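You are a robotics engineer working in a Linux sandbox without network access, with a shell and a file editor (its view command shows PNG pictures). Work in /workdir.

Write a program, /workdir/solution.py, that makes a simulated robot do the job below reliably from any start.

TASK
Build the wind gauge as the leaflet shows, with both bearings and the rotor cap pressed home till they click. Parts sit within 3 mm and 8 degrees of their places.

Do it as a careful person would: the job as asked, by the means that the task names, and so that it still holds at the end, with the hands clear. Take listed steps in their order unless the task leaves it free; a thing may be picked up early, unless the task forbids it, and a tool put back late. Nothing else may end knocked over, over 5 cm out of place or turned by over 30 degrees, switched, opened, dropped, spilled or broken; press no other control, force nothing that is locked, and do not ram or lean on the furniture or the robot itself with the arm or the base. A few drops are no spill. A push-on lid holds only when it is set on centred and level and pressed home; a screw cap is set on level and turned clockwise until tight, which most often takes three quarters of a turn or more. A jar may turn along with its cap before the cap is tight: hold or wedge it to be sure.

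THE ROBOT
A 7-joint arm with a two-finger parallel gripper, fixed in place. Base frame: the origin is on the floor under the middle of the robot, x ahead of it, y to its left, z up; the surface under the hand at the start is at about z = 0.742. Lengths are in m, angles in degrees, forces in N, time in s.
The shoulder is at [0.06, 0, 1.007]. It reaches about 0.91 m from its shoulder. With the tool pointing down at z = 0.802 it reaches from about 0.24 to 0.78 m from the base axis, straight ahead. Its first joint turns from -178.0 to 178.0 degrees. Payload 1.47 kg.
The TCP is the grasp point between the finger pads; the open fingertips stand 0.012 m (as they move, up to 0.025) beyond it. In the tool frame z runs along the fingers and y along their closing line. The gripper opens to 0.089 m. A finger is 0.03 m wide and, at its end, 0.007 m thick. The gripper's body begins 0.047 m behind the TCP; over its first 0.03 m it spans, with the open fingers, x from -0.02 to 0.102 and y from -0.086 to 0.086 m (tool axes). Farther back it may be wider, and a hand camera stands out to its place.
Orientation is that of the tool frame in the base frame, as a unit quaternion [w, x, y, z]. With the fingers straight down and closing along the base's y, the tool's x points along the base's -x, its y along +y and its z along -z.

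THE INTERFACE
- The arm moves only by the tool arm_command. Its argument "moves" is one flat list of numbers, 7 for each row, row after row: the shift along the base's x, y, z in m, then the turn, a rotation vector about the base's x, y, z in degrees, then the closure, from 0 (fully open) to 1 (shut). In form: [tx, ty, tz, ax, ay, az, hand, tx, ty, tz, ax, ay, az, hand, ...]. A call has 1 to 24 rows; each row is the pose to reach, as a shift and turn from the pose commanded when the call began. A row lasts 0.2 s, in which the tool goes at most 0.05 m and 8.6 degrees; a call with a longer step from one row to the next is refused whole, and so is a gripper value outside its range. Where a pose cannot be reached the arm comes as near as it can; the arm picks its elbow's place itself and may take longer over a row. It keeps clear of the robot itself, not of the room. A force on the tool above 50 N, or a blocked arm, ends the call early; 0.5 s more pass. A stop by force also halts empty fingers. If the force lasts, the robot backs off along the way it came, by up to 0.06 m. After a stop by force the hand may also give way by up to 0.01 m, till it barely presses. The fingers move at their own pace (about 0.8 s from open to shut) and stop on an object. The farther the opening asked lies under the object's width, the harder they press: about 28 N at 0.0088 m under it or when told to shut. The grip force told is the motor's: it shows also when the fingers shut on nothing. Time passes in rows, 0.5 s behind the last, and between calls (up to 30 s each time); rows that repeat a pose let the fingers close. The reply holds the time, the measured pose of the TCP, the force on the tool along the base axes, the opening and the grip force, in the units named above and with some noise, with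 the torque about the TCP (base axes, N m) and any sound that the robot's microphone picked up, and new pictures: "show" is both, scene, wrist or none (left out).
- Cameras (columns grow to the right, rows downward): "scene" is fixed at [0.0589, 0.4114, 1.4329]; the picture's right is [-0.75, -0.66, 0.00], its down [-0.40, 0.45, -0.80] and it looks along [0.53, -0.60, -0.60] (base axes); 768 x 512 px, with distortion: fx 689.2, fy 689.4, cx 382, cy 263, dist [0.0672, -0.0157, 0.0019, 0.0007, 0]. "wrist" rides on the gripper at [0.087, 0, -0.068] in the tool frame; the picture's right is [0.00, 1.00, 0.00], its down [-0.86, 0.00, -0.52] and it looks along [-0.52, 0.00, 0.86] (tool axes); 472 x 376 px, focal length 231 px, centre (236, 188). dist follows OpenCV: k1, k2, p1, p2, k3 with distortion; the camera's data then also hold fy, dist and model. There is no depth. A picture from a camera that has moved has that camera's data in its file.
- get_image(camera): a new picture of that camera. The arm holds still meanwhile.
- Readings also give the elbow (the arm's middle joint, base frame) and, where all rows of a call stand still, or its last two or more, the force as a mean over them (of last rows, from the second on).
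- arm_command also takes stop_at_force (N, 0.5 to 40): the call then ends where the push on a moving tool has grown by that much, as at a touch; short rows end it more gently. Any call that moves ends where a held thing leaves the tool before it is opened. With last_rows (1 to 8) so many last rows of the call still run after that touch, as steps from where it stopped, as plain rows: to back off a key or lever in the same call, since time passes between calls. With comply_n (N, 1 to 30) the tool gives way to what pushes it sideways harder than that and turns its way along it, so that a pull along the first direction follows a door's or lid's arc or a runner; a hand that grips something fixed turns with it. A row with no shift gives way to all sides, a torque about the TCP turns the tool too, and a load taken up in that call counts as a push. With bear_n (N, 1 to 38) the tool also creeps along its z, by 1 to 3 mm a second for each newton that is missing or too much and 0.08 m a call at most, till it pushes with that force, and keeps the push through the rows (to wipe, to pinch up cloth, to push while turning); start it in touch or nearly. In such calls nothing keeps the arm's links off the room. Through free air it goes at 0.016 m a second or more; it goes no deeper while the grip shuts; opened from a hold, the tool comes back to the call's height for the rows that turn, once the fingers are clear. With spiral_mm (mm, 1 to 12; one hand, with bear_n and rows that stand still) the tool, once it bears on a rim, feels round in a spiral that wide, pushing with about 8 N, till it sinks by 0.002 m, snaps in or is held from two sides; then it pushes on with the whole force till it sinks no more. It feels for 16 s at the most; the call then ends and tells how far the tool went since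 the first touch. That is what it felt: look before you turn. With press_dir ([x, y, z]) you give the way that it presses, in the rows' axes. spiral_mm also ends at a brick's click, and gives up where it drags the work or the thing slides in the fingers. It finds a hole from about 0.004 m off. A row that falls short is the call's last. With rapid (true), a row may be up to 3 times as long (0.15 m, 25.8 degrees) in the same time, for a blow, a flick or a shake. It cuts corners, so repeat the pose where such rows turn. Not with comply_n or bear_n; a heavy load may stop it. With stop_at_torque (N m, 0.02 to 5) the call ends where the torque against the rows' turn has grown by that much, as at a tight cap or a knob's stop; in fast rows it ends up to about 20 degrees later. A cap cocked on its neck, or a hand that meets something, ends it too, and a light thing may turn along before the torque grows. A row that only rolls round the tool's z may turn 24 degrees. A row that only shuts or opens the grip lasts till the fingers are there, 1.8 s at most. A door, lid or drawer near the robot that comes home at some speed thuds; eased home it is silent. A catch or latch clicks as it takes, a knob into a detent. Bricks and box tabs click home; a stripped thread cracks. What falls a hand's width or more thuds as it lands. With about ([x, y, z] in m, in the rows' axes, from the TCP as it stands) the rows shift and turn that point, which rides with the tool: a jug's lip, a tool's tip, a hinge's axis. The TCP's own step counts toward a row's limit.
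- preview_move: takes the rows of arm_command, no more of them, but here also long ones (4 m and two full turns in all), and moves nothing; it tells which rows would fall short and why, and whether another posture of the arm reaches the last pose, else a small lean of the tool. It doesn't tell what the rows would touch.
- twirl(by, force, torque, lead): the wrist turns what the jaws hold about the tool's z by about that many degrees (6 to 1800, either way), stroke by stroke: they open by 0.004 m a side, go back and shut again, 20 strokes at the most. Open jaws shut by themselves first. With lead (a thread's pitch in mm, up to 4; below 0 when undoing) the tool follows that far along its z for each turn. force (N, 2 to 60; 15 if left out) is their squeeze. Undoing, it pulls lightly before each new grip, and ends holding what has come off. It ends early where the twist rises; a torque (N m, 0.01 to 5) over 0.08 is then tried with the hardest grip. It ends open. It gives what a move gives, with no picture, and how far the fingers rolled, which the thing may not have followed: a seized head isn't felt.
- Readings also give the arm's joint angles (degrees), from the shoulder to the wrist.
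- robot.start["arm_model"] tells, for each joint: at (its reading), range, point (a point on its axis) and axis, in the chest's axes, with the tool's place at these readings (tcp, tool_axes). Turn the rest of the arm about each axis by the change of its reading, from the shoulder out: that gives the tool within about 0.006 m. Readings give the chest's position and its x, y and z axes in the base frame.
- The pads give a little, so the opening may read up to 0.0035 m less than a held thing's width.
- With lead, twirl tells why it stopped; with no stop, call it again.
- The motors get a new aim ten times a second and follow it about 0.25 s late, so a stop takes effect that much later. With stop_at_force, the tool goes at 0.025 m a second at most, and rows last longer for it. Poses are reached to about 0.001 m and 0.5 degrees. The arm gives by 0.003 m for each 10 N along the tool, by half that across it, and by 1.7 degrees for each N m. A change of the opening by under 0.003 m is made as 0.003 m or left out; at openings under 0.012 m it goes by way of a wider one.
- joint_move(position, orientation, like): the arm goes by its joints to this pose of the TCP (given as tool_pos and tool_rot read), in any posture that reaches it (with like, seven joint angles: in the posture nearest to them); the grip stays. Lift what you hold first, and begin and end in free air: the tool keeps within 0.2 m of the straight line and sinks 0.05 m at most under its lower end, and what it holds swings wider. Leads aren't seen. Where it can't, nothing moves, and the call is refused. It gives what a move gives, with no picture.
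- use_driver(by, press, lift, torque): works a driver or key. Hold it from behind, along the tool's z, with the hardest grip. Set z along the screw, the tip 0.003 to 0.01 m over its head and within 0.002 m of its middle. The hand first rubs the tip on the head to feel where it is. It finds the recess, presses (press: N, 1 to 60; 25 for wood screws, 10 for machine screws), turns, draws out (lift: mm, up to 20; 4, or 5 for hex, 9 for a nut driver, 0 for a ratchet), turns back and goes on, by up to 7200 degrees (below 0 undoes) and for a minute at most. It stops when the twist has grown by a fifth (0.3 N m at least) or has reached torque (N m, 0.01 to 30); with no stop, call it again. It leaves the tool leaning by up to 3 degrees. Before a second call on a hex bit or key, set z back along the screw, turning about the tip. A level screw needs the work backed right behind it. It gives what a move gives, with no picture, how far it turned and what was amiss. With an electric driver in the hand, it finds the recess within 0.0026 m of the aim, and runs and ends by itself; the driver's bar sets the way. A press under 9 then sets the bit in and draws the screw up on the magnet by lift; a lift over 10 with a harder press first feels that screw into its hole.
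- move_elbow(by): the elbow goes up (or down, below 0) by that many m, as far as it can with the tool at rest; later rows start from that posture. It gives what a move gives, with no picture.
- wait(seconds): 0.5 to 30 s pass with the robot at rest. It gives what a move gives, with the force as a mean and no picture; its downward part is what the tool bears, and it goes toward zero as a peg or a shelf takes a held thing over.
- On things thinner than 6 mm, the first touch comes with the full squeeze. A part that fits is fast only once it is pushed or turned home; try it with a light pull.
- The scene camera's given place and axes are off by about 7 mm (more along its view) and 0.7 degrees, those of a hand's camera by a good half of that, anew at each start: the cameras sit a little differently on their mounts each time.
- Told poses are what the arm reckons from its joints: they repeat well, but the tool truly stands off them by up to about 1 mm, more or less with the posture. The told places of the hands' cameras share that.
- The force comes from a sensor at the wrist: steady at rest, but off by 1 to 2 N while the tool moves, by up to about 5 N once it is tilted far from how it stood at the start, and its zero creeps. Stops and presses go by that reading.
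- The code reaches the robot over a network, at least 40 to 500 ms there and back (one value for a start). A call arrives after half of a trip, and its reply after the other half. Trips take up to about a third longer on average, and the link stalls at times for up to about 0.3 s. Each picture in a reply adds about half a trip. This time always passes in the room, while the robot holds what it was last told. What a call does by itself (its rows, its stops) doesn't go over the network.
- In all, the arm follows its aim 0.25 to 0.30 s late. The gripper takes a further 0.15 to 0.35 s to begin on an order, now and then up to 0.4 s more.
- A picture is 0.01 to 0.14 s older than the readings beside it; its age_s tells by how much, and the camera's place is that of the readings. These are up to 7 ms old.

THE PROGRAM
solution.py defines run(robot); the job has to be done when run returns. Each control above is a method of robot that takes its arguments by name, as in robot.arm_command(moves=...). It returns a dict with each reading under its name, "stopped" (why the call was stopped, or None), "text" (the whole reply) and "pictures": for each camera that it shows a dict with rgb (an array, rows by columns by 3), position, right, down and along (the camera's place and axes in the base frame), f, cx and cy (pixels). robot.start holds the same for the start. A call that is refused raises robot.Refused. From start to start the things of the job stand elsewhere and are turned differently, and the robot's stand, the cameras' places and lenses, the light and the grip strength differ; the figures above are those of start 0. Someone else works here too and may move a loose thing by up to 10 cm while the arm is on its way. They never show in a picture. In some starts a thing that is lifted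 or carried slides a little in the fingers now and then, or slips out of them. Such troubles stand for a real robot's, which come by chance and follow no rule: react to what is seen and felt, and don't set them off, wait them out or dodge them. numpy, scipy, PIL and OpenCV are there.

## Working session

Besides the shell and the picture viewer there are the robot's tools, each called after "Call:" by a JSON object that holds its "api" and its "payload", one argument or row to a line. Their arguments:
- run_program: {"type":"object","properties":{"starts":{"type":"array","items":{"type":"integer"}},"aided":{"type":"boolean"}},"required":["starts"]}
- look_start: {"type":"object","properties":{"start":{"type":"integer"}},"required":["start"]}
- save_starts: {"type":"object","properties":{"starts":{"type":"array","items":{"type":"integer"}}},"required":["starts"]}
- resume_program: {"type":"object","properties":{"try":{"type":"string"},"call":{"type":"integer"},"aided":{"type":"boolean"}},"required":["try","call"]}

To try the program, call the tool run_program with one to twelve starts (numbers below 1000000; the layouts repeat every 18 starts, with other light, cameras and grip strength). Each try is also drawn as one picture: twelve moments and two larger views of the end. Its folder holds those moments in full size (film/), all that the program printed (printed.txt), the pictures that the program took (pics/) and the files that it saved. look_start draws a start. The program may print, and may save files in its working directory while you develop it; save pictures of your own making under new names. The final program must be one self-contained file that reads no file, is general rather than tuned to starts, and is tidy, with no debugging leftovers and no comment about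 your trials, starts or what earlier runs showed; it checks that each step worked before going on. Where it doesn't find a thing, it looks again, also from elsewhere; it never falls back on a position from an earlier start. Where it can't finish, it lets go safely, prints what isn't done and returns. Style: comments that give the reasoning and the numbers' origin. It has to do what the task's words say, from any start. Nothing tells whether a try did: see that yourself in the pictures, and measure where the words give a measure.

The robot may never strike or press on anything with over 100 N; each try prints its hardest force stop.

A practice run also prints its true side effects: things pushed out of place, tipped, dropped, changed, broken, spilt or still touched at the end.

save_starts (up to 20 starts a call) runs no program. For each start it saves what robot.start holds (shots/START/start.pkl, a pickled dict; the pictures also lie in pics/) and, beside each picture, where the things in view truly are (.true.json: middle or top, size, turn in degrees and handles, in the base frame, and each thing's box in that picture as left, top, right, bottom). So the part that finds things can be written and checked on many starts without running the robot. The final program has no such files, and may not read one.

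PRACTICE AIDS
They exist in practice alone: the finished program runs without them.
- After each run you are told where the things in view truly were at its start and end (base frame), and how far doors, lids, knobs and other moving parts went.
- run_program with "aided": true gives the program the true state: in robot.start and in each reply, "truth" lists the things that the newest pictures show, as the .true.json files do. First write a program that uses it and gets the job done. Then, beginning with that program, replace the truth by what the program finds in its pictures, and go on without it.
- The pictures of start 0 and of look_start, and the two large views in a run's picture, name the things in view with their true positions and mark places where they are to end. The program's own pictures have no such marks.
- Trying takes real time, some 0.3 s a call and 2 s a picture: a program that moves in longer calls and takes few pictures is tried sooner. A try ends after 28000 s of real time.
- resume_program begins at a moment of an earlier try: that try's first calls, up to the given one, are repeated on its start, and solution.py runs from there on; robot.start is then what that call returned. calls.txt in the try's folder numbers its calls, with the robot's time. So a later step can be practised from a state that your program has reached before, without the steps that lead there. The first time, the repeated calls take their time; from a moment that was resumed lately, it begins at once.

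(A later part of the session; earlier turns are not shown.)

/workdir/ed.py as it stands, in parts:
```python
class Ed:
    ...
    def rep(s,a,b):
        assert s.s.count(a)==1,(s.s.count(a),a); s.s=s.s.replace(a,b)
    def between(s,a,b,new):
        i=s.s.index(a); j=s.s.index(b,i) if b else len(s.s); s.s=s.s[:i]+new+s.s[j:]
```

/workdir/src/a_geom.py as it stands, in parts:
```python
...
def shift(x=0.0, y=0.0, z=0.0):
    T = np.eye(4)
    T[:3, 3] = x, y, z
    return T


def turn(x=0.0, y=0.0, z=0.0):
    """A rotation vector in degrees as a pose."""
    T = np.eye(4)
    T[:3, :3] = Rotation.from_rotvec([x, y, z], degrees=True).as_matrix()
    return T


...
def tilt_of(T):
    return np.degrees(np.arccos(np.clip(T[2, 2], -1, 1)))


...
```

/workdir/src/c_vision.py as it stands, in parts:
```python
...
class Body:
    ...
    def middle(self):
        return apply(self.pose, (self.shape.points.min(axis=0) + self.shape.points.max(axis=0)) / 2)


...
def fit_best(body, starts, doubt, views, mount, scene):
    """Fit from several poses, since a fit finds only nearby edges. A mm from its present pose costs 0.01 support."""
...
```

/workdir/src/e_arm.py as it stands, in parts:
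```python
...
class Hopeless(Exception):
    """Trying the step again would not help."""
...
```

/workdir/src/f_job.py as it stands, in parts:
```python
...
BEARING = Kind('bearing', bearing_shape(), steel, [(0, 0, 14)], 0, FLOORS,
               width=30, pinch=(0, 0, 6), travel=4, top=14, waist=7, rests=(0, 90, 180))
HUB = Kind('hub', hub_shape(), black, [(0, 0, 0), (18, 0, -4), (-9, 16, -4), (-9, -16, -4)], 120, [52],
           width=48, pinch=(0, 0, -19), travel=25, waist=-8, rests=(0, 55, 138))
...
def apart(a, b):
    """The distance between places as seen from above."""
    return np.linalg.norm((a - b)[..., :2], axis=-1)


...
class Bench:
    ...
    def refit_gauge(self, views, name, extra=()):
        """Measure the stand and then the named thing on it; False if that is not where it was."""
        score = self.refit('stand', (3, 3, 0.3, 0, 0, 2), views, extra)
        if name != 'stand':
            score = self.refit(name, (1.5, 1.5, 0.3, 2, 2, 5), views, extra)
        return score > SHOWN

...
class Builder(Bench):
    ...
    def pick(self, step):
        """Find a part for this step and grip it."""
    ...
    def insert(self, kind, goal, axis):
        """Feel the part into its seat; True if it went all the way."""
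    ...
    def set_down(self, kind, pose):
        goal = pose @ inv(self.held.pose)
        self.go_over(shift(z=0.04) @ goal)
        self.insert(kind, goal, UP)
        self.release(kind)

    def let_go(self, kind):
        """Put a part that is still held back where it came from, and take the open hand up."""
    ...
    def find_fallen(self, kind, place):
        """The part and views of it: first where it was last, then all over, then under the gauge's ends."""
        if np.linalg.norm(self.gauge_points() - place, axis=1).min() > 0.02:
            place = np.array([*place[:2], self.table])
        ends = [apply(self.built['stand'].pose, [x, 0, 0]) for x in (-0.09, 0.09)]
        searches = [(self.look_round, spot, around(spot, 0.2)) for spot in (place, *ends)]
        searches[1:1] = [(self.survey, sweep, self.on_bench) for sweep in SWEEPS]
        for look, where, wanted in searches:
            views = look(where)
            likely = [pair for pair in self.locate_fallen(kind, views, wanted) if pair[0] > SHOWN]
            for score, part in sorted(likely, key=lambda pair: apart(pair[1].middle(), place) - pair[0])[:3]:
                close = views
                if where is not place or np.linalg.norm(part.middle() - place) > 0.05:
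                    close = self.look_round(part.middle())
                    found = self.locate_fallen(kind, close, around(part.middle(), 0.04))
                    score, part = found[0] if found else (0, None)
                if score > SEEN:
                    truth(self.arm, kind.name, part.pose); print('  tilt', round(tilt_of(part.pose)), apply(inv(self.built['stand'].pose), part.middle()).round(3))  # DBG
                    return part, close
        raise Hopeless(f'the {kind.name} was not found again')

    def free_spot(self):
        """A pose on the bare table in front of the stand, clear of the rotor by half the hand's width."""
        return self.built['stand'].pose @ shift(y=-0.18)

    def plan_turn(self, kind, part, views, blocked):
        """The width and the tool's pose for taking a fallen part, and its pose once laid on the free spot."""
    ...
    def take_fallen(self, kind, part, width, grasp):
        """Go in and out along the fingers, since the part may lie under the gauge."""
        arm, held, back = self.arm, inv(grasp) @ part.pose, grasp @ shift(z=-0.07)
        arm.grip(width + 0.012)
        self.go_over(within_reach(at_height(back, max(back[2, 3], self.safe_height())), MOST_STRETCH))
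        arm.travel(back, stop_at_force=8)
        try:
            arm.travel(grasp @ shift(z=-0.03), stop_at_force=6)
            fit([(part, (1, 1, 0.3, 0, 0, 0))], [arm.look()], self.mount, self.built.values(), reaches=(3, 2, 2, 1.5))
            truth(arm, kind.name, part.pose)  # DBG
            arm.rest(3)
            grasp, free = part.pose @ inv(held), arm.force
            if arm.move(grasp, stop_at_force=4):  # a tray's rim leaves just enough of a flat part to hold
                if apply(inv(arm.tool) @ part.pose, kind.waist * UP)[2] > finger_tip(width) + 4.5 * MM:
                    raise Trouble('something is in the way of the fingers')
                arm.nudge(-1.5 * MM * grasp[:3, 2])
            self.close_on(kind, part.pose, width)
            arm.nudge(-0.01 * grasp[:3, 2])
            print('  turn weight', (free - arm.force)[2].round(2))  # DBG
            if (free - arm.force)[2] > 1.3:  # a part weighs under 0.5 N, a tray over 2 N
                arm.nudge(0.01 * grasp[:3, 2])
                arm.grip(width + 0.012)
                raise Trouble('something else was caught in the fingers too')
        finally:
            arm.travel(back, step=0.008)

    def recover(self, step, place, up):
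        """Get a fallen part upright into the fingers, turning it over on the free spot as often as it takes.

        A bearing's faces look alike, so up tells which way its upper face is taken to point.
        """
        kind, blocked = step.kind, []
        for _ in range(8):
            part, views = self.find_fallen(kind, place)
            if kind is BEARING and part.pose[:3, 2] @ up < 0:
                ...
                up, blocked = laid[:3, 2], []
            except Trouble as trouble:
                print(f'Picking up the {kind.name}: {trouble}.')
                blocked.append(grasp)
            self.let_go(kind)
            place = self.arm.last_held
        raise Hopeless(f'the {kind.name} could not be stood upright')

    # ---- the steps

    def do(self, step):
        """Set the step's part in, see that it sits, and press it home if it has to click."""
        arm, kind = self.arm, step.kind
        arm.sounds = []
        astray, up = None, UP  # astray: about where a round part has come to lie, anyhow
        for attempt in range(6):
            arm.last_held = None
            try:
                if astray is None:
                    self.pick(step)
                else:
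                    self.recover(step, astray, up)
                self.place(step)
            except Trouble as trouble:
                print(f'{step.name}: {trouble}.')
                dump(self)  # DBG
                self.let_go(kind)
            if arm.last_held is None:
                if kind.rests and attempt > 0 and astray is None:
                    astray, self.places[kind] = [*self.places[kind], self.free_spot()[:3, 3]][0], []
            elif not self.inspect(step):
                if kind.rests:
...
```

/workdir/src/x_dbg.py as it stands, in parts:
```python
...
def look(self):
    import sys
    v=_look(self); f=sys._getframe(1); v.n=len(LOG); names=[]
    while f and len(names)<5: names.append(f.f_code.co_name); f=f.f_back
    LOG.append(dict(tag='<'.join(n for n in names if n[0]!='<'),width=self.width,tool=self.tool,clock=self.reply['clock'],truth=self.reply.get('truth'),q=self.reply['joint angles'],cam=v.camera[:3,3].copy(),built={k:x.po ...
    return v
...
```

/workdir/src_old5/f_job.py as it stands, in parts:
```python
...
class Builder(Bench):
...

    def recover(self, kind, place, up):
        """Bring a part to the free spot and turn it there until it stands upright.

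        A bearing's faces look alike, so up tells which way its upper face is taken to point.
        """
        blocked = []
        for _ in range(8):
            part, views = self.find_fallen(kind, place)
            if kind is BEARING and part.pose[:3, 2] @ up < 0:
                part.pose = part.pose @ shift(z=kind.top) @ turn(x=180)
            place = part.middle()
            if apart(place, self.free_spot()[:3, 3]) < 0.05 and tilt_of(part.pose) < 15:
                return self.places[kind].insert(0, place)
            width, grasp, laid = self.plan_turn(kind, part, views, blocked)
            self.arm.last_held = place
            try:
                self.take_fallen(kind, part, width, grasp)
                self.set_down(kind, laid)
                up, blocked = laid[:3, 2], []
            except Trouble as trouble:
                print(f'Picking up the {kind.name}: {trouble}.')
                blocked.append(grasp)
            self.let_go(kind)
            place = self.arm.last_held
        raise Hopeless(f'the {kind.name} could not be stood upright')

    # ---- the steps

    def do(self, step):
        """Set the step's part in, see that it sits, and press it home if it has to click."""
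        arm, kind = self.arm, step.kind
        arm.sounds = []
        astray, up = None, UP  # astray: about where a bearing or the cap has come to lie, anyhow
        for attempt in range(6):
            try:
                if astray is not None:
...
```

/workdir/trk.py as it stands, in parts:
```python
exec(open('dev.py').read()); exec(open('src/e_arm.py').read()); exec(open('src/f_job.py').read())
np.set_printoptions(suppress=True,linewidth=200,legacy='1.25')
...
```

```bash
cd /workdir && cat src/a_geom.py src/b_shapes.py src/e_arm.py src/x_dbg.py; cat drop2.py
```

```text
from contextlib import suppress
from itertools import product

import cv2
import numpy as np
from scipy.ndimage import map_coordinates
from scipy.spatial import ConvexHull, cKDTree
from scipy.spatial.transform import Rotation

MM = 0.001
UP = np.array([0.0, 0.0, 1.0])
SHOULDER = np.array([0.06, 0.0, 1.007])


# ---------------------------------------------------------------- poses (4 x 4 matrices)

def shift(x=0.0, y=0.0, z=0.0):
    T = np.eye(4)
    T[:3, 3] = x, y, z
    return T


def turn(x=0.0, y=0.0, z=0.0):
    """A rotation vector in degrees as a pose."""
    T = np.eye(4)
    T[:3, :3] = Rotation.from_rotvec([x, y, z], degrees=True).as_matrix()
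    return T


def inv(T):
    return np.linalg.inv(T)


def apply(T, points):
    return np.asarray(points) @ T[:3, :3].T + T[:3, 3]


def rotvec(R):
    return Rotation.from_matrix(R[:3, :3]).as_rotvec(degrees=True)


def yaw_of(T):
    return np.degrees(np.arctan2(T[1, 0] - T[0, 1], T[0, 0] + T[1, 1]))


def tilt_of(T):
    return np.degrees(np.arccos(np.clip(T[2, 2], -1, 1)))


def upright(position, yaw):
    return shift(*position) @ turn(z=yaw)


def wrap(angle, period=360.0):
    return (angle + period / 2) % period - period / 2


def unit(v):
    v = np.asarray(v, float)
    return v / np.maximum(np.linalg.norm(v, axis=-1, keepdims=True), 1e-12)


# ---------------------------------------------------------------- edge models

class Shape:
    """A thing's edges as points with tangents, and convex solids that hide edges.

    It is built from sizes in mm and answers in m.
    """

    def __init__(self, spacing=1.5):
        self.spacing = spacing
        self.points, self.tangents = np.zeros((0, 3)), np.zeros((0, 3))
        self.solids, self.cones, self.domes = [], [], []

    def _steps(self, length):
        n = max(2, int(round(length / self.spacing)))
        return (np.arange(n)[:, None] + 0.5) / n

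    def _add(self, points, tangents):
        self.points = np.vstack([self.points, points * MM])
        self.tangents = np.vstack([self.tangents, np.broadcast_to(tangents, points.shape)])

    @staticmethod
    def _spokes(axis, fractions):
        u = unit(np.cross(axis, [0.3, 0.5, 0.1]))
        return np.cos(2 * np.pi * fractions) * u + np.sin(2 * np.pi * fractions) * np.cross(axis, u)

    def solid(self, corners):
        corners = np.asarray(corners, float) * MM
        planes = np.unique(np.round(ConvexHull(corners).equations, 6), axis=0)
        self.solids.append((planes, corners))
        return self

    def line(self, a, b):
        a, b = np.array(a, float), np.array(b, float)
        self._add(a + (b - a) * self._steps(np.linalg.norm(b - a)), unit(b - a))
        return self

    def loop(self, corners):
        for a, b in zip(corners, np.roll(corners, 1, axis=0)):
            self.line(a, b)
        return self

    def circle(self, centre, radius, axis=UP):
        spokes = self._spokes(axis, self._steps(2 * np.pi * radius))
        self._add(centre + radius * spokes, np.cross(axis, spokes))
        return self

    def prism(self, corners, depth):
        corners = np.array(corners, float)
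        for corner in corners:
            self.line(corner, corner + depth)
        return self.loop(corners).loop(corners + depth).solid(np.vstack([corners, corners + depth]))

    def box(self, x0, x1, half_width, z0, z1):
        return self.prism(rectangle(x0, x1, half_width, z0), [0, 0, z1 - z0])

    def cone(self, a, b, radius_a, radius_b):
        a, b = np.array(a, float), np.array(b, float)
        spokes = self._spokes(unit(b - a), np.arange(24)[:, None] / 24)
        self.cones.append((a, b, radius_a, radius_b))
        return self.solid(np.vstack([a + radius_a * spokes, b + radius_b * spokes]))

    def cylinder(self, radius, z0, z1, x=0.0):
        self.circle([x, 0, z0], radius).circle([x, 0, z1], radius)
        return self.cone([x, 0, z0], [x, 0, z1], radius, radius)

    def dome(self, centre, radius, axis):
        centre, axis = np.array(centre, float), np.array(axis, float)
        spokes = self._spokes(axis, np.arange(16)[:, None] / 16)
        rings = [np.cos(a) * spokes + np.sin(a) * axis for a in np.radians([0, 22, 45, 67, 85])]
        self.domes.append((centre, radius, axis))
        return self.circle(centre, radius, axis).solid(centre + radius * np.vstack(rings))

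    def include(self, other, pose):
        """Add another shape, standing at that pose."""
        def placed(point):
            return apply(pose, point * MM) / MM

        self._add(placed(other.points / MM), other.tangents @ pose[:3, :3].T)
        self.cones += [(placed(a), placed(b), *radii) for a, b, *radii in other.cones]
        self.domes += [(placed(centre), radius, pose[:3, :3] @ axis) for centre, radius, axis in other.domes]
        for _, corners in other.solids:
            self.solid(placed(corners / MM))

    def edges(self, eye):
        """The sharp edges, and the outlines of the round surfaces as seen from eye."""
        seen = Shape(self.spacing)
        seen.points, seen.tangents = self.points, self.tangents
        for a, b, radius_a, radius_b in self.cones:
            axis, ray = unit(b - a), eye / MM - a
            across = ray - axis * (ray @ axis)
            radius_at_eye = radius_a + (radius_b - radius_a) * (ray @ axis) / np.linalg.norm(b - a)
            cos = radius_at_eye / max(np.linalg.norm(across), 1e-9)
            if abs(cos) < 0.8:
                for side in (-1, 1):
                    spoke = cos * unit(across) + side * np.sqrt(1 - cos ** 2) * np.cross(axis, unit(across))
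                    seen.line(a + radius_a * spoke, b + radius_b * spoke)
        for centre, radius, axis in self.domes:
            ray = eye / MM - centre
            cos = min(radius / np.linalg.norm(ray), 1.0)
            spokes = self._spokes(unit(ray), self._steps(2 * np.pi * radius))
            normals = cos * unit(ray) + np.sqrt(1 - cos ** 2) * spokes
            on_dome = normals @ axis > 0
            seen._add(centre + radius * normals[on_dome], np.cross(unit(ray), spokes[on_dome]))
        return seen.points, seen.tangents

    def hides(self, points, eye, margin):
        """Which points lie behind one of the solids, these being grown by margin."""
        hidden = np.zeros(len(points), bool)
        for planes, _ in self.solids:
            outside = points @ planes[:, :3].T + planes[:, 3] - margin
            rate = (eye - points) @ planes[:, :3].T
            rate[np.abs(rate) < 1e-12] = 1e-12
            cut = -outside / rate
            enter = np.where(rate < 0, cut, 0).max(axis=1, initial=0)
            leave = np.where(rate > 0, cut, 1).min(axis=1, initial=1)
            hidden |= enter < leave
        return hidden

    def corners(self):
        return np.vstack([corners for _, corners in self.solids])

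    def distance(self, points):
        """About how far the nearest of the points is from the solids; below zero inside."""
        return min((points @ planes[:, :3].T + planes[:, 3]).max(axis=1).min() for planes, _ in self.solids)


def rectangle(x0, x1, half_width, z):
    return np.array([[x0, -half_width, z], [x1, -half_width, z], [x1, half_width, z], [x0, half_width, z]], float)


# The kit's parts. All sizes are in mm, measured by fitting these models to close pictures.
# Each part's x runs along the gauge's arm, from its SPEED end to its DIRECTION end.

def stand_shape():
    """Origin on the table, under the middle of the arm."""
    shape = Shape(3.0).box(-75, 75, 55, 0, 13).box(-129, 129, 11.2, 46, 62).cone([0, 0, 13], [0, 0, 46], 11, 11)
    shape.spacing = 1.5
    for x in (-110, 110):
        shape.cylinder(20, 62, 92, x).circle([x, 0, 92], 15.2)
    return shape


def bearing_shape():
    """Origin in the middle of the lower face."""
    shape = Shape().cylinder(15, 0, 14)
    for radius in (12.4, 7.8, 4.9):
        shape.circle([0, 0, 0], radius).circle([0, 0, 14], radius)
    return shape


def hub_shape():
    """Origin in the middle of the face with the three sockets."""
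    shape = Shape().cylinder(23.9, -15.9, 0).cylinder(4.7, -43.5, -16)
    shape.circle([0, 0, 0], 6.9).cone([0, 0, 0], [0, 0, 9.3], 6.9, 6.9).circle([0, 0, 9.8], 6.4)
    shape.cone([0, 0, 10], [0, 0, 17.6], 3.9, 3.9).circle([0, 0, 18.1], 3.4)
    for angle in (0, 120, 240):
        shape.loop(apply(turn(z=angle), rectangle(8.55, 18.4, 4.9, 0)))
    return shape


def scoop_shape():
    """Origin where the peg meets the bar."""
    shape = Shape(1.0).box(-4.9, 35, 5.8, 0.4, 9.6).box(-4.7, 4.7, 4.7, -11.6, 0)
    return shape.dome([55.8, 0, 4.9], 20.8, [0, 1, 0])


def cap_shape():
    """Origin in the middle of the lower face."""
    shape = Shape().circle([0, 0, 0], 14.9).cone([0, 0, 0], [0, 0, 12.5], 15, 15)
    return shape.circle([0, 0, 14.5], 13.6).circle([0, 0, 0], 4.1).solid([*rectangle(-5, 5, 5, 12), (0, 0, 16)])


def vane_shape():
    """Origin where the shaft meets the boss."""
    shape = Shape().cylinder(11.8, 0, 19.4).cylinder(4.7, -27.5, 0)
    shape.box(-49.8, 41.8, 5.9, 6, 17.8).box(41.8, 82.8, 5.9, 5.5, 18.1)
    shape.cone([-50, 0, 12], [-61, 0, 12], 7.3, 7.3).cone([-63, 0, 12], [-78, 0, 12], 7.0, 0.5)
    shape.spacing = 1.0
    return shape.loop(rectangle(46.05, 78.55, 1.85, 18.1))


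def fin_shape():
    """Origin where the middle of the tab meets the blade."""
    blade = [[-20.1, -1.5, 0], [23.8, -1.5, 0], [40.2, -1.5, 55.3], [12.9, -1.5, 55.3]]
    return Shape(1.0).prism(blade, [0, 3, 0]).box(-15.7, 15.7, 1.5, -9.5, 0)


# ---------------------------------------------------------------- moving the arm

FULL_WIDTH = 0.0888


class Trouble(Exception):
    """A step did not go as planned."""


class Hopeless(Exception):
    """Trying the step again would not help."""


def tool_pose(position, side, lean=0.0):
    """Fingers down with the camera toward the azimuth side; lean swings the fingertips that way."""
    return shift(*position) @ turn(z=side) @ turn(y=-lean) @ turn(x=180)


def bearing_of(position):
    return np.degrees(np.arctan2(position[1] - SHOULDER[1], position[0] - SHOULDER[0]))


def stretch(tool):
    """The distance from shoulder to wrist that a tool pose needs; the arm model allows 0.648 m.

    The wrist lies 0.247 m behind the TCP and 0.076 m off the tool's axis, on whichever side is nearest.
    """
    axis = tool[:3, 2]
    reach = tool[:3, 3] - 0.247 * axis - SHOULDER
    return np.hypot(reach @ axis, np.linalg.norm(reach - axis * (reach @ axis)) - 0.076)


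def split_pose(tool):
    """Position, lean (a rotation vector) and roll, for moves that never cross the last joint's stop.

    That stop is met with the camera turned toward the shoulder, so the roll is counted from the far side.
    """
    axis = np.cross(-UP, tool[:3, 2])
    lean = unit(axis) * np.degrees(np.arctan2(np.linalg.norm(axis), -tool[2, 2]))
    outward = bearing_of(tool[:3, 3])
    side = outward + wrap(yaw_of(turn(*-lean) @ tool @ turn(x=180)) - outward)
    return np.r_[tool[:3, 3], lean[:2], side]


def join_pose(values):
    return shift(*values[:3]) @ turn(*values[3:5]) @ turn(z=values[5]) @ turn(x=180)


class Arm:
    """Moves to absolute poses, and keeps track of the commanded pose that the rows count from."""

    def __init__(self, robot):
        self.robot = robot
        self.sounds = []
        self.holding = None    # the opening at which a part was gripped
        self.last_held = None  # where the hand was when it last had a part
        self.closure = 1 - min(robot.start['width'] / FULL_WIDTH, 1.0)
        self._read(robot.start)
        self.aim = self.tool.copy()
        self.lens = inv(self.tool) @ View(self.reply).camera

    def _read(self, reply):
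        w, x, y, z = reply['tool_rot']
        self.tool = shift(*reply['tool_pos'])
        self.tool[:3, :3] = Rotation.from_quat([x, y, z, w]).as_matrix()
        self.width, self.squeeze = reply['width'], reply['grip_force']
        self.force = np.array(reply.get('mean force', reply['ft_force']))
        self.reply = dict(reply, tool=self.tool)
        if reply.get('heard'):
            self.sounds.append(str(reply['heard']))

    def _call(self, control, **arguments):
        try:
            self._read(control(**arguments))
        except self.robot.Refused as refusal:
            raise Trouble(f'a move was refused ({refusal})') from refusal

    def send(self, poses, **options):
        """Run one row for each pose; True if a force or a lost part ended the call early."""
        rows = [[*(pose - self.aim)[:3, 3], *rotvec(pose @ inv(self.aim)), self.closure] for pose in poses]
        self._call(self.robot.arm_command, moves=[float(x) for row in rows for x in row], **options)
        stopped = bool(self.reply['stopped'])
        short = 'out of reach' in self.reply['text']
        self.aim = self.tool.copy() if stopped or short else poses[-1].copy()
        if self.holding is not None:
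            self.last_held = apply(self.tool, [0, 0, 0.02])
            if self.width < self.holding - min(3 * MM, self.holding / 2):
                self.holding = None
                raise Trouble('the part slipped out of the fingers')
        if short and not stopped and np.linalg.norm((poses[-1] - self.tool)[:3, 3]) > 3 * MM:
            raise Trouble('a pose is out of reach')
        return stopped

    def move(self, goal, step=0.04, swing=8.0, **options):
        """Go straight to the goal in rows of at most step m and swing degrees; True if stopped on the way."""
        a, b = split_pose(self.aim), split_pose(goal)
        rows = int(max(np.linalg.norm((b - a)[:3]) / step, 1.05 * np.linalg.norm((b - a)[3:]) / swing)) + 1
        while True:
            poses = [join_pose(a + (b - a) * k / rows) for k in range(rows + 1)]
            if all(np.linalg.norm(rotvec(p @ inv(q))) < 8.5 for p, q in zip(poses, poses[1:])):
                break
            rows += 1
        return any(self.send(poses[k:k + 24], **options) for k in range(1, rows + 1, 24))

    def travel(self, goal, **options):
        """A move through what should be free air."""
        if self.move(goal, **options):
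            raise Trouble('a move was stopped: ' + self.reply['stopped'])

    def rest(self, rows=2, **options):
        self.send([self.aim] * rows, **options)

    def nudge(self, by):
        """A small shift that ends at rest, so that the force reading is a steady mean."""
        return self.send([shift(*by) @ self.aim] * 3)

    def trim(self, goal, tolerance=0.25 * MM, tries=5):
        """Bring the measured pose sideways onto the goal; the joints move in steps worth up to 0.8 mm."""
        for _ in range(tries):
            miss = (goal - self.tool)[:3, 3] * [1, 1, 0]
            if np.linalg.norm(miss) < tolerance:
                return
            self.send([shift(*0.7 * miss) @ self.aim])

    def grip(self, width):
        self.holding = None
        self.closure = float(np.clip(1 - width / FULL_WIDTH, 0, 1))
        self.rest(3)

    def look(self):
        self.rest(1, show='wrist')
        return View(self.reply)

    def twisted(self):
        """Whether the elbow has drifted far to one side or the forearm has rolled over; both lead to joint stops."""
        angles = self.reply['joint angles']
        return abs(angles[2]) > 38 or abs(angles[4]) > 100

    def swing_to(self, goal):
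        """Go by the joints to the goal, with the elbow up and the last joint in the middle of its range."""
        x, y, z, w = Rotation.from_matrix(goal[:3, :3]).as_quat()
        like = [float(bearing_of(goal[:3, 3])), 0, 0, 100, 0, 70, 0]
        self._call(self.robot.joint_move, position=goal[:3, 3].tolist(), orientation=[w, x, y, z], like=like)
        self.aim = self.tool.copy()




import pickle
np.set_printoptions(suppress=True,linewidth=200,legacy='1.25')
def show(T): return f'{np.round(T[:3,3]*1000,1)}{np.round(rotvec(T),1)}'
MID=dict(bearing=[0,0,.007],hub=[0,0,-.0125],scoop=[.036,.0075,.005],cap=[0,0,.008],vane=[.0025,0,-.0036],fin=[.01,0,.023],arm=[0,0,.046])
def things(a,name): return [t for t in a.reply.get('truth',[]) if t['name'].endswith(name)]
def truth(a,name,pose):
    c=apply(pose,MID[name]); ts=things(a,name)
    if ts:
        t=min(ts,key=lambda t:np.linalg.norm(c-t['centre'])); print('  T tilt',t['tilt'],'err',((c-t['centre'])*1000).round(1),round(wrap(yaw_of(pose)-t['yaw'],dict(hub=120,cap=.01,bearing=.01).get(name,360)),1))
    else: print()
def inhand(b,kind,part,view,tag):
    LOG[-1].update(kind=kind.name,held=part.pose.copy(),what=tag)
    truth(b.arm,kind.name,b.arm.tool@part.pose)
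def dump(b):
    h=b.arm.holding; b.arm.holding=None; b.arm.rest(5); b.arm.look(); b.arm.holding=h
    for t in b.arm.reply.get('truth',[]):
        if any(t['name'].endswith(n) for n in [*MID,'tray']): print('      D',t['name'],t['centre'],t.get('yaw'),t.get('tilt'))
LOG=[]; B=[]
_look=Arm.look
def look(self):
    import sys
    v=_look(self); f=sys._getframe(1); v.n=len(LOG); names=[]
    while f and len(names)<5: names.append(f.f_code.co_name); f=f.f_back
    LOG.append(dict(tag='<'.join(n for n in names if n[0]!='<'),width=self.width,tool=self.tool,clock=self.reply['clock'],truth=self.reply.get('truth'),q=self.reply['joint angles'],cam=v.camera[:3,3].copy(),built={k:x.pose.copy() for k,x in B[0].built.items()}))
    return v
Arm.look=look
_read=Arm._read
def read(self,r):
    _read(self,r)
    if r.get('heard') and r['heard']!='snap' or r['stopped'] or 'out of reach' in r['text']:
        print('  !!',r['clock'],r['tool_pos'],r['width'],r.get('heard'),r['stopped'],[l for l in r['text'].split('\n') if 'out of reach' in l])
Arm._read=read
_init=Builder.__init__
def init(self,robot): B.append(self); _init(self,robot)
Builder.__init__=init
_run=run
def run(robot):
    try: _run(robot)
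    except Exception:
        import traceback; print('CRASH',traceback.format_exc())
    print('DONE',B[0].arm.reply['clock'])
    pickle.dump((LOG,B[0].mount),open('log.pkl','wb'))
    print('.\n'*3+' '*3000+'.')

_line=Builder.line_up; DROPPED=set()
def line(self,step):
    if step.kind.top and step.name not in DROPPED:
        DROPPED.add(step.name); arm=self.arm
        rng=np.random.default_rng(int(arm.reply['clock']*10))
        goal,axis=self.seated(step,self.held.pose)
        h=self.safe_height(); self.rise(h)
        a,c=split_pose(arm.aim),split_pose(within_reach(at_height(goal,h),MOST_STRETCH))
        p=join_pose(a+(c-a)*rng.uniform(0.0,1))
        arm.travel(within_reach(shift(z=.02)@p@turn(y=rng.choice([0,-12,-20]))))
        arm.grip(0.05); arm.rest(5); arm.grip(0)
        raise Trouble('SIMULATED DROP')
    return _line(self,step)
Builder.line_up=line
del STEPS[7:]
del STEPS[3:6]
def _end(self,*a): raise Hopeless('END OF TEST')
Builder.true_up=_end
```

```bash
cd /workdir && cat src/c_vision.py src/d_find.py
```

```text
# ---------------------------------------------------------------- measuring in pictures

def finger_tip(width):
    """How far the fingertips stand beyond the TCP: 12 mm when open, 25 mm at most, on 55 mm links."""
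    return np.sqrt(0.055 ** 2 - (width / 2 - 0.009) ** 2) - 0.030


def hand_shape(width):
    """The fingers, their links and the palm in the tool frame, as things that hide edges."""
    shape, half, tip = Shape(), width / 2 / MM, finger_tip(width) / MM
    for side in (-1, 1):
        pad = [(half, tip), (half + 7, tip), (half, tip - 50), (half + 18, tip - 45)]
        link = [(half + 2, tip - 45), (half + 26, tip - 42), (half + 36, tip - 62), (50, -90), (8, -90)]
        for outline, reach in ((pad, 16), (link, 20)):
            shape.solid([(x, side * y, z) for y, z in outline for x in (-reach, reach)])
    return shape.solid([(x, y, z) for x in (-38, 38) for y in (-60, 60) for z in (-51, -100)])


def wrist_shape():
    """The palm, the wrist, the camera on its stalk and the block opposite it, in the tool frame."""
    shape = Shape().cone([0, 0, -105], [0, 0, -300], 40, 50).cone([30, 0, -125], [92, 0, -85], 8, 8)
    shape.solid(np.vstack([rectangle(-20, 20, 45, -47), rectangle(-30, 30, 48, -110)]))
    return shape.box(75, 116, 16, -104, -59).box(-56, -30, 22, -130, -88)


class View:
    """A picture of the hand camera, with the told poses of camera and tool."""

    def __init__(self, reply):
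        picture = reply['pictures']['wrist']
        self.rgb = picture['rgb'].astype(np.float32)
        self.f = picture['f']
        self.centre = np.array([picture['cx'], picture['cy']]) - 0.5  # pixel middles are whole numbers here
        self.camera = shift(*picture['position'])
        axes = np.array([picture['right'], picture['down'], picture['along']]).T
        self.camera[:3, :3] = Rotation.from_matrix(axes).as_matrix()
        self.tool = reply['tool']
        self.hand = hand_shape(reply['width'])
        # The weakest brightness slope that counts as an edge, from the picture's own grain.
        smooth = cv2.blur(self.rgb, (1, 3))
        self.faint = max(1.5, 2.2 * np.median(np.linalg.norm(smooth[:, 2:] - smooth[:, :-2], axis=2)) / 2)

    def pixels(self, points):
        return self.centre + self.f * points[..., :2] / np.maximum(points[..., 2:], 1e-3)

    def inside(self, pixels, border):
        size = np.array(self.rgb.shape[1::-1])
        return np.all((pixels > border) & (pixels < size - 1 - border), axis=-1)

    def colours(self, pixels):
        rows_columns = np.moveaxis(pixels[..., ::-1], -1, 0)
        return np.stack([map_coordinates(self.rgb[..., c], rows_columns, order=1, mode='nearest')
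                         for c in range(3)], axis=-1)

    def edge_offsets(self, pixels, normals, reach):
        """How far along each normal the likeliest edge lies (pixels), and how clear it is (0 to 1)."""
        steps = np.arange(-reach - 1.5, reach + 1.75, 0.5)
        along = normals[:, ::-1] * [1, -1]
        line = pixels[:, None] + steps[:, None] * normals[:, None]
        profile = sum(self.colours(line + k * along[:, None]) for k in (-1, 0, 1)) / 3
        slope = np.linalg.norm(profile[:, 4:] - profile[:, :-4], axis=2) / 2
        before, here, after = slope[:, :-2], slope[:, 1:-1], slope[:, 2:]
        steps = steps[3:-3]
        clear = np.clip(1 - self.faint / np.maximum(here, 1e-6), 0, 1) * (here >= before) * (here > after)
        best = np.argmax(clear * np.sqrt(here) * np.exp(-(steps / reach) ** 2), axis=1)
        pick = np.arange(len(pixels)), best
        bend = np.minimum(before[pick] - 2 * here[pick] + after[pick], -1e-6)
        return steps[best] + np.clip(0.25 * (before[pick] - after[pick]) / bend, -0.5, 0.5), clear[pick]


class Body:
    """A shape at a pose: in the base frame, or in the tool frame while it is held."""

    def __init__(self, shape, pose, held=False):
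        self.shape, self.pose, self.held = shape, pose, held

    def pose_in(self, view):
        return view.tool @ self.pose if self.held else self.pose

    def pivot(self):
        """The frame in which it may shift and turn: its own, or while held the tool's at the pads' ends."""
        return inv(self.pose) @ shift(z=0.019) if self.held else np.eye(4)

    def middle(self):
        return apply(self.pose, (self.shape.points.min(axis=0) + self.shape.points.max(axis=0)) / 2)


def visible_edges(body, view, mount, others=()):
    """The body's edge points that the view can see: their index, place, pixel and normal in the picture."""
    camera, pose = view.camera @ mount, body.pose_in(view)
    eye = apply(inv(pose), camera[:3, 3])
    points, tangents = body.shape.edges(eye)
    to_camera = inv(camera) @ pose
    ahead = apply(to_camera, points)
    pixels = view.pixels(ahead)
    step = view.pixels(apply(to_camera, points + 0.1 * MM * tangents)) - pixels
    end_on = np.linalg.norm(step, axis=1) < 0.3 * 0.1 * MM * view.f / np.maximum(ahead[:, 2], 1e-3)
    keep = (ahead[:, 2] > 0.03) & view.inside(pixels, 3) & ~end_on
    keep[keep] = ~body.shape.hides(points[keep], eye, -0.15 * MM)
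    covers = [(view.hand, view.tool, 1.5 * MM)]
    covers += [(other.shape, other.pose_in(view), -0.15 * MM) for other in others if other is not body]
    for shape, place, margin in covers:
        local = inv(place) @ pose
        keep[keep] = ~shape.hides(apply(local, points[keep]), apply(local, eye), margin)
    return np.flatnonzero(keep), points[keep], pixels[keep], unit(step[keep])[:, ::-1] * [1, -1]


def fit(free, views, mount, scene=(), reaches=(5, 4, 3, 2, 2, 1.5), mount_doubt=None):
    """Move the bodies until their edges lie on those in the views; returns the camera's mount.

    free holds pairs of a body and the doubt about its present pose: mm along and degrees about the
    axes of its pivot. With mount_doubt the camera's place on the hand is fitted too.
    """
    bodies = [body for body, _ in free]
    doubts = [doubt for _, doubt in free] + [mount_doubt or (0,) * 6]
    scale = np.tile([MM] * 3 + [np.pi / 180] * 3, len(doubts))
    prior = 1 / (np.maximum(np.concatenate(doubts), 1e-4) * scale) ** 2
    moved = np.zeros(len(prior))
    for reach in reaches:
        normal, pull = np.diag(prior), -prior * moved
        for view in views:
            for k, body in enumerate(bodies):
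                _, points, pixels, normals = visible_edges(body, view, mount, [*bodies, *scene])
                if len(points) < 8:
                    continue
                offsets, weights = view.edge_offsets(pixels, normals, reach)
                weights /= (1 + (offsets / max(0.5, reach / 2.5)) ** 2) ** 2
                points = apply(inv(body.pivot()), points)
                to_camera = inv(view.camera @ mount) @ body.pose_in(view) @ body.pivot()
                ahead = apply(to_camera, points)
                by_camera = np.c_[normals, -(normals * ahead[:, :2]).sum(axis=1) / ahead[:, 2]]
                by_camera *= view.f / ahead[:, 2:]
                by_body = by_camera @ to_camera[:3, :3]
                J = np.zeros((len(points), len(prior)))
                J[:, 6 * k:6 * k + 6] = np.c_[by_body, np.cross(points, by_body)]
                J[:, -6:] = -np.c_[by_camera, np.cross(ahead, by_camera)]
                normal += J.T @ (J * weights[:, None])
                pull += J.T @ (weights * offsets)
        step = np.linalg.solve(normal, pull)
        moved += step
        steps = [shift(*s[:3]) @ turn(*np.degrees(s[3:])) for s in step.reshape(-1, 6)]
        for body, change in zip(bodies, steps):
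            body.pose = body.pose @ body.pivot() @ change @ inv(body.pivot())
        mount = mount @ steps[-1]
    return mount


def support(body, views, mount, scene=()):
    """The share of the body's visible edges that the views really show within a pixel."""
    found = []
    for view in views:
        _, _, pixels, normals = visible_edges(body, view, mount, scene)
        if len(pixels):
            offsets, clear = view.edge_offsets(pixels, normals, 2.5)
            found.extend((np.abs(offsets) < 0.8) * np.minimum(2 * clear, 1))
    return float(np.mean(found)) if len(found) >= 20 else 0.0




def fit_best(body, starts, doubt, views, mount, scene):
    """Fit from several poses, since a fit finds only nearby edges. A mm from its present pose costs 0.01 support."""
    trials = [Body(body.shape, pose, body.held) for pose in starts]
    scores = []
    for trial in trials:
        fit([(trial, doubt)], views, mount, scene, reaches=(3, 3, 2, 2, 1.5, 1.5))
        scores.append(support(trial, views, mount, scene) - 0.01 * np.linalg.norm(trial.middle() - body.middle()) / MM)
    best = trials[np.argmax(scores)]  # DBG
    print('   best', ((best.middle() - body.middle()) * 1000).round(1), rotvec(best.pose @ inv(body.pose)).round(1), round(max(scores), 2), end='')  # DBG
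    body.pose = trials[np.argmax(scores)].pose


# ---------------------------------------------------------------- finding things

DIRECTIONS = 8  # edge directions told apart while searching


def edge_pixels(view):
    """Where the picture has edges, and the direction of the slope there (radians)."""
    smooth = cv2.GaussianBlur(view.rgb, (0, 0), 0.7)
    dx, dy = cv2.Sobel(smooth, cv2.CV_32F, 1, 0), cv2.Sobel(smooth, cv2.CV_32F, 0, 1)
    channel = np.argmax(dx ** 2 + dy ** 2, axis=2)[..., None]
    dx, dy = (np.take_along_axis(d, channel, 2)[..., 0] for d in (dx, dy))
    weakest = 8 * view.faint  # Sobel gives eight times the slope
    edges = cv2.Canny(dx.astype(np.int16), dy.astype(np.int16), weakest, 2 * weakest, L2gradient=True)
    return edges > 0, np.arctan2(dy, dx)


def edge_nearness(view, blur):
    """For each direction, a map of how near an edge of that direction is, less what clutter gives anyway."""
    edges, slope = edge_pixels(view)
    maps = []
    for k in range(DIRECTIONS):
        alike = np.abs(wrap(slope - k * np.pi / DIRECTIONS, np.pi)) < np.pi / DIRECTIONS
        distance = cv2.distanceTransform((~(edges & alike)).astype(np.uint8), cv2.DIST_L2, 3)
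        near = np.exp(-0.5 * (np.minimum(distance, 20) / blur) ** 2)
        maps.append(np.pad((near - 0.7 * cv2.blur(near, (31, 31)))[1:-1, 1:-1], 1))
    return np.array(maps)


# Tones: maps that are above zero wherever a thing of that colour could be, and higher where it is likelier.
# Light, colour cast and table differ too much for more than such loose bounds.

def black(view):
    smooth = cv2.blur(view.rgb, (2, 2)) + 5
    grey = smooth.max(axis=2)
    around = cv2.morphologyEx(grey, cv2.MORPH_CLOSE, np.ones((55, 55), np.uint8))
    return np.log(0.8 * cv2.blur(around, (41, 41)) / grey) - np.ptp(smooth, axis=2) / 100


def orange(view):
    r, g, b = np.moveaxis(view.rgb + 10, -1, 0)
    return np.minimum(np.log(r / g) - 0.12, np.log(r / b) - 0.3)


def pale(view):
    return (view.rgb.min(axis=2) - 20) / (view.rgb.max(axis=2) + 1) - 0.35


def steel(view):
    """Steel mirrors whatever is around it."""
    return np.ones(view.rgb.shape[:2])


def in_sight(points, camera, scene):
    """Which points none of the scene's bodies hides from the camera."""
    seen = np.ones(len(points), bool)
    for body in scene:
        seen &= ~body.shape.hides(apply(inv(body.pose), points), apply(inv(body.pose), camera[:3, 3]), -0.5 * MM)
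    return seen


def silhouette(shape, pose, view, mount):
    picture = np.zeros(view.rgb.shape[:2], np.uint8)
    for _, corners in shape.solids:
        ahead = apply(inv(view.camera @ mount) @ pose, corners)
        if ahead[:, 2].min() > 0.01:
            cv2.fillConvexPoly(picture, cv2.convexHull(np.rint(view.pixels(ahead)).astype(np.int32)), 1)
    return picture


def contrast(kind, body, views, mount, scene):
    """From 0 to 1, how far a black or orange thing's tone stands out from what lies around it."""
    ranks = []
    for view in views:
        tone, own = kind.tone(view), silhouette(body.shape, body.pose, view, mount)
        free = cv2.dilate(silhouette(view.hand, view.tool, view, mount), np.ones((7, 7))) == 0
        rim = np.sort(tone[free & (cv2.dilate(own, np.ones((11, 11))) > cv2.dilate(own, np.ones((5, 5))))])
        if len(rim) > 20 and in_sight([body.middle()], view.camera, scene).all():
            ranks.extend(np.searchsorted(rim, tone[free & (own > 0)] - 0.1) / len(rim))
    return float(np.clip((np.mean(ranks) - 0.2) / 0.6, 0, 1)) if ranks else 0.5


def seal_contrast(body, views, mount):
    """From 0 to 1, how much redder a bearing's seal is than the steel rings on both sides of it."""
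    spokes = np.array([turn(z=angle)[:3, 0] for angle in range(0, 360, 15)])
    excess = [0.0]
    for view in views:
        to_camera = inv(view.camera @ mount) @ body.pose
        face = 0.014 * UP * (inv(to_camera)[2, 3] > 0)
        rings = np.array([view.pixels(apply(to_camera, face + radius * MM * spokes)) for radius in (10.1, 6.3, 13.7)])
        if view.inside(rings, 1).all():
            r, g, _ = np.moveaxis(view.colours(rings) + 10, -1, 0)
            seal, inner, outer = np.log(r / g)
            excess.append(np.median(seal - np.maximum(inner, outer)))
    return float(np.clip(0.3 + max(excess) / 0.06, 0, 1))


def likeness(kind, body, views, mount, scene=()):
    """From 0 to 1, how well the views bear out that such a thing lies there, by edges and colour."""
    score = support(body, views, mount, scene)
    if kind.tone is steel:
        return score * seal_contrast(body, views, mount)
    return score if kind.tone is pale else score * contrast(kind, body, views, mount, scene)


def search(kind, rests, view, mount, wanted, stride=2, count=8):
    """The likeliest poses of a thing that lies as in one of rests, but turned and at any of the wanted places."""
    camera, nearness, mask = view.camera @ mount, edge_nearness(view, 0.8 * stride), kind.tone(view) > 0
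    eye, last, anchor = camera[:3, 3], np.array(mask.shape[::-1]) - 1, kind.spots[0]
    pixels = np.argwhere((mask > silhouette(view.hand, view.tool, view, mount))[::stride, ::stride])[:, ::-1] * stride
    rays = np.c_[(pixels - view.centre) / view.f, np.ones(len(pixels))] @ camera[:3, :3].T
    tiles = (pixels // (32 * stride)) @ [1, 100]  # within a tile of the picture, the same edges are in sight
    radius = np.linalg.norm(kind.shape.points - anchor, axis=1).max()

    def lookup(points, pose, group):
        ahead = apply(inv(camera), group)[:, None] + (points - anchor) @ pose[:3, :3].T @ camera[:3, :3]
        return np.moveaxis(np.clip(np.rint(view.pixels(ahead)), 0, last).astype(int), -1, 0)

    def best_in(group, pose):
        columns, rows = lookup(kind.spots, pose, group)
        group = group[mask[rows, columns].mean(axis=1) > 0.7]
        if len(group) == 0:
            return 0, pose
        body = Body(kind.shape, shift(*group[len(group) // 2] - apply(pose, anchor)) @ pose)
        _, points, _, normals = visible_edges(body, view, mount)
        if len(points) < 30:
            return 0, pose
        directions = np.rint(np.arctan2(*normals.T[::-1]) * DIRECTIONS / np.pi).astype(int) % DIRECTIONS
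        for number in (24, 120):  # a few points sort out most places
            some = np.linspace(0, len(points) - 1, number).astype(int)
            columns, rows = lookup(points[some], pose, group)
            scores = nearness[directions[some], rows, columns].mean(axis=1)
            group = group[np.argsort(-scores)[:60]]
        return scores.max(), shift(*group[0] - apply(pose, anchor)) @ pose

    found = []
    for rest in rests:
        places = eye + rays * (apply(rest, anchor)[2] - eye[2]) / np.minimum(rays[:, 2:], -0.01)
        keep = wanted(places)
        period = kind.period if abs(rest[2, 2]) > 0.99 else 360
        yaws = np.arange(0, max(period, 1), np.degrees(7 * MM / radius))  # no edge is missed by more than 3.5 mm
        for tile in np.unique(tiles[keep]):
            group = places[keep & (tiles == tile)]
            found += [best_in(group, turn(z=yaw) @ rest) for yaw in yaws]
    best = []
    for score, pose in sorted(found, key=lambda pair: -pair[0]):
        if score < 0.25 or len(best) == count:
            break
        near = [other for other in best if np.linalg.norm(apply(pose, anchor) - apply(other, anchor)) < 0.02]
        if len(near) < 4:  # a few variants of each find, for the fit to choose from
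            best.append(pose)
    return best


def locate(kind, rests, views, mount, wanted, scene=(), doubt=(3, 3, 0.5, 0.5, 0.5, 6)):
    """All things of that kind that the views may show, as pairs of likeness and body, the best first."""
    found = []
    for view in views:
        for pose in search(kind, rests, view, mount, wanted, count=28):
            body = Body(kind.shape, pose)
            fit([(body, kind.without_spin(doubt))], views, mount, scene)
            found.append((likeness(kind, body, views, mount, scene), body))
    best = []
    for score, body in sorted(found, key=lambda pair: -pair[0]):
        if all(np.linalg.norm(body.middle() - other.middle()) > 0.025 for _, other in best):
            best.append((score, body))
    return best




def clutter(part, views, mount):
    """A measure of what lies where the fingers would go: the share of edges there, for fingers along a frame's y."""
    footprint = np.array([(x, y, 0) for x in range(-18, 19, 2) for y in range(-60, 61, 2) if abs(y) > 22]) * MM
    weights = np.where(np.abs(footprint[:, 1]) < 0.034, 3, 1)  # the fingertips go lowest
    maps = []
    for view in views:
        edges = cv2.blur(edge_pixels(view)[0].astype(np.float32), (3, 3))
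        edges[cv2.dilate(silhouette(part.shape, part.pose, view, mount), np.ones((7, 7))) > 0] = 0
        maps.append(edges)

    def share(frame, width=0.030):
        points = footprint + np.sign(footprint) * [0, width / 2 - 0.015, 0]
        pixels = [view.pixels(apply(inv(view.camera @ mount) @ frame, points)) for view in views]
        return np.mean([np.average(map_coordinates(edges, at.T[::-1], order=1), weights=weights)
                        for edges, at in zip(maps, pixels)])
    return share
```

```bash
cd /workdir && cat ed.py && cat > /tmp/e1.py <<'EOF'
from ed import Ed
with Ed('f_job.py') as e:
    e.between("    def recover(self, step, place, up):", "    # ---- the steps", '''    def recover(self, kind, place, up):
        """Stand a fallen part upright on the free spot, turning it over as often as it takes.

        A bearing's faces look alike, so up tells which way its upper face is taken to point.
        The hub cannot stand on its shaft, so it stays in the hand.
        """
        blocked, before = [], place  # the grasps that failed where the part lay before
        for _ in range(14):
            part, views = self.find_fallen(kind, place)
            if kind is BEARING and part.pose[:3, 2] @ up < 0:
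                part.pose = part.pose @ shift(z=kind.top) @ turn(x=180)
            if kind is HUB:
                spun = [part.pose @ turn(z=spin) for spin in range(0, kind.period, 6)]
                fit_best(part, spun, (1, 1, 1, 3, 3, 5), views, self.mount, self.built.values())
            if apart(part.middle(), self.free_spot()[:3, 3]) < 0.05 and tilt_of(part.pose) < 15:
                return self.places[kind].insert(0, part.middle())
            if np.linalg.norm(part.middle() - before) > 0.01:
                blocked = []
            width, grasp, laid = self.plan_turn(kind, part, views, blocked)
            blocked.append(grasp)
            self.arm.last_held = before = part.middle()
            try:
                self.take_fallen(kind, part, width, grasp)
                blocked = []
                if kind is HUB and tilt_of(laid) < 15:
                    return
                self.set_down(kind, laid)
                up = laid[:3, 2]
            except Trouble as trouble:
                print(f'Picking up the {kind.name}: {trouble}.')
            self.let_go(kind)
            place = self.arm.last_held
        raise Hopeless(f'the {kind.name} could not be stood upright')

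''')
    e.rep('''        for attempt in range(6):
            arm.last_held = None
            try:
                if astray is None:
                    self.pick(step)
                else:
                    self.recover(step, astray, up)
                self.place(step)
''','''        for attempt in range(8):
            try:
                if astray is not None:
                    self.recover(kind, astray, up)
                    astray = None
                if arm.holding is None:
                    arm.last_held = None
                    self.pick(step)
                self.place(step)
''')
    e.rep('''            views = look(where)
            likely =''','''            views = look(where)
            if where is place:
                self.refit_gauge(views, 'stand')
            likely =''')
    e.rep("(free - arm.force)[2] > 1.3:  # a part weighs under 0.5 N, a tray over 2 N","(free - arm.force)[2] > 1.6:  # a part weighs under 0.5 N, a tray 2.5 N")
EOF
PYTHONPATH=. python3 /tmp/e1.py && grep -n "def recover" -A42 src/f_job.py | tail -12; cat summ.sh story.sh
```

```text
class Ed:
    def __init__(s,p): s.p='/workdir/src/'+p; s.s=open(s.p).read()
    def __enter__(s): return s
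    def __exit__(s,t,*a):
        if t is None: open(s.p,'w').write(s.s)
    def rep(s,a,b):
        assert s.s.count(a)==1,(s.s.count(a),a); s.s=s.s.replace(a,b)
    def between(s,a,b,new):
        i=s.s.index(a); j=s.s.index(b,i) if b else len(s.s); s.s=s.s[:i]+new+s.s[j:]
762-            place = self.arm.last_held
763-        raise Hopeless(f'the {kind.name} could not be stood upright')
764-
765-    # ---- the steps
766-
767-    def do(self, step):
768-        """Set the step's part in, see that it sits, and press it home if it has to click."""
769-        arm, kind = self.arm, step.kind
770-        arm.sounds = []
771-        astray, up = None, UP  # astray: about where a round part has come to lie, anyhow
772-        for attempt in range(8):
773-            try:
#!/bin/bash
# summ.sh NNN : short story of each try
for d in runs/$1_*; do echo -n "## ${d##*start}: "; awk '/^==/{h=$0; next} /^(DONE|TROUBLE|CRASH)|^[A-Za-z ]+: |^The |^Not|!!|FAILED/{ if(h){printf "%s | ",h; h=""}; s=$0; sub(/FAILED.*/,"FAILED",s); sub(/stopped in row/,"row",s); sub(/the force on the tool changed.*/,"force",s); gsub(/ +/," ",s); printf "%s | ",substr(s,1,170)} END{print ""}' $d/printed.txt; done
#!/bin/bash
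# story.sh file : the recovery lines only
grep -v '^      D' $1 | grep -E '^==|fallen|  turn|^  tilt|^[A-Za-z ]+: |!!|FAILED|SHORT|press|DONE|TROUBLE|CRASH|Error|line [0-9]' | sed -E 's/ +/ /g; s/.*(press .*)/ \1/; s/\(the readings.*//; s/None stopped in row.*asked.*/touch/; s/(FAILED|SHORT).*(\[[^]]*\]F\[[^]]*\])$/\1 \2/; s/fallen \[([0-9.]+)(, [0-9.]+)?[^]]*\]/f\1\2/g; s/ -?0\.0$//; /thud None/d' | cut -c1-${2:-200} | tr '\n' '|' | sed 's/|==/\n==/g; s/| f/\n f/g'; echo
```

```bash
cd /workdir && cat src/[a-f]_*.py | grep -v '# DBG$' > /tmp/final.py && awk 'length>120{print FILENAME": "FNR": "$0}' /tmp/final.py; sed -n 272,292p src/f_job.py; grep -n "DBG" /tmp/final.py; wc /tmp/final.py; head -c 600 src/a_geom.py
```

```text
/tmp/final.py: 1174:         self.places[kind] = [place for place in self.places[kind] if apart(place, Body(kind.shape, pose).middle()) > 0.03]
/tmp/final.py: 1421:                 cost = tilt_of(laid) / 9 + lean / 2 + abs(swing) / 30 + 600 * share(upright([x, y, floor + 4 * MM], side), width)
        """Views of the stand from all round give its pose and the camera's true place on the hand."""
        spots = [(0, 0.25, 0, 25), (-0.08, 0.18, 80, 0), (-0.08, 0.19, 150, -20), (0.08, 0.18, 0, 0),
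                 (0.08, 0.18, -80, 10), (0.06, 0.19, -150, -15), (0, 0.24, -70, 45)]
        taken = [(abs(side), self.look_at(apply(rough, [x, 0, 0.092]), distance, side, lean))
                 for x, distance, side, lean in spots]
        views = [view for _, view in sorted(taken, key=lambda pair: pair[0])]
        for guess in ((0, 0), (0.009, 0), (-0.009, 0), (0, 0.009), (0, -0.009)):
            stand, mount = Body(STAND.shape, rough), shift(*guess)
            free = [(stand, (10, 10, 10, 0, 0, 5))]
            fit(free, views[:1], mount, reaches=(12, 8, 6, 4, 3))
            for count in range(2, len(views) + 1):  # like views first: they disagree least while the mount is off
                mount = fit(free, views[:count], mount, reaches=(12, 8, 5, 3), mount_doubt=(3, 3, 3, 0.15, 0.15, 0.15))
            mount = fit(free, views, mount, mount_doubt=(5, 5, 5, 0.6, 0.6, 0.6))
            scores = [support(stand, [view], mount) for view in views]
            print('mount', show(mount), 'stand', show(stand.pose), np.round(scores, 2)); truth(self.arm, 'arm', stand.pose)  # DBG
            if min(scores) > max(SHOWN, 0.55 * max(scores)):
                self.mount, self.table, self.built['stand'] = mount, stand.pose[2, 3], stand
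                return True
        return False

    def family(self, name):
 1582  9810 77960 /tmp/final.py
from contextlib import suppress
from itertools import product

import cv2
import numpy as np
from scipy.ndimage import map_coordinates
from scipy.spatial import ConvexHull, cKDTree
from scipy.spatial.transform import Rotation

MM = 0.001
UP = np.array([0.0, 0.0, 1.0])
SHOULDER = np.array([0.06, 0.0, 1.007])


# ---------------------------------------------------------------- poses (4 x 4 matrices)

def shift(x=0.0, y=0.0, z=0.0):
    T = np.eye(4)
    T[:3, 3] = x, y, z
    return T


def turn(x=0.0, y=0.0, z=0.0):
    """A rotation vector in degrees as a pose."""
    T = np.eye(4)
    T[:3, :
```

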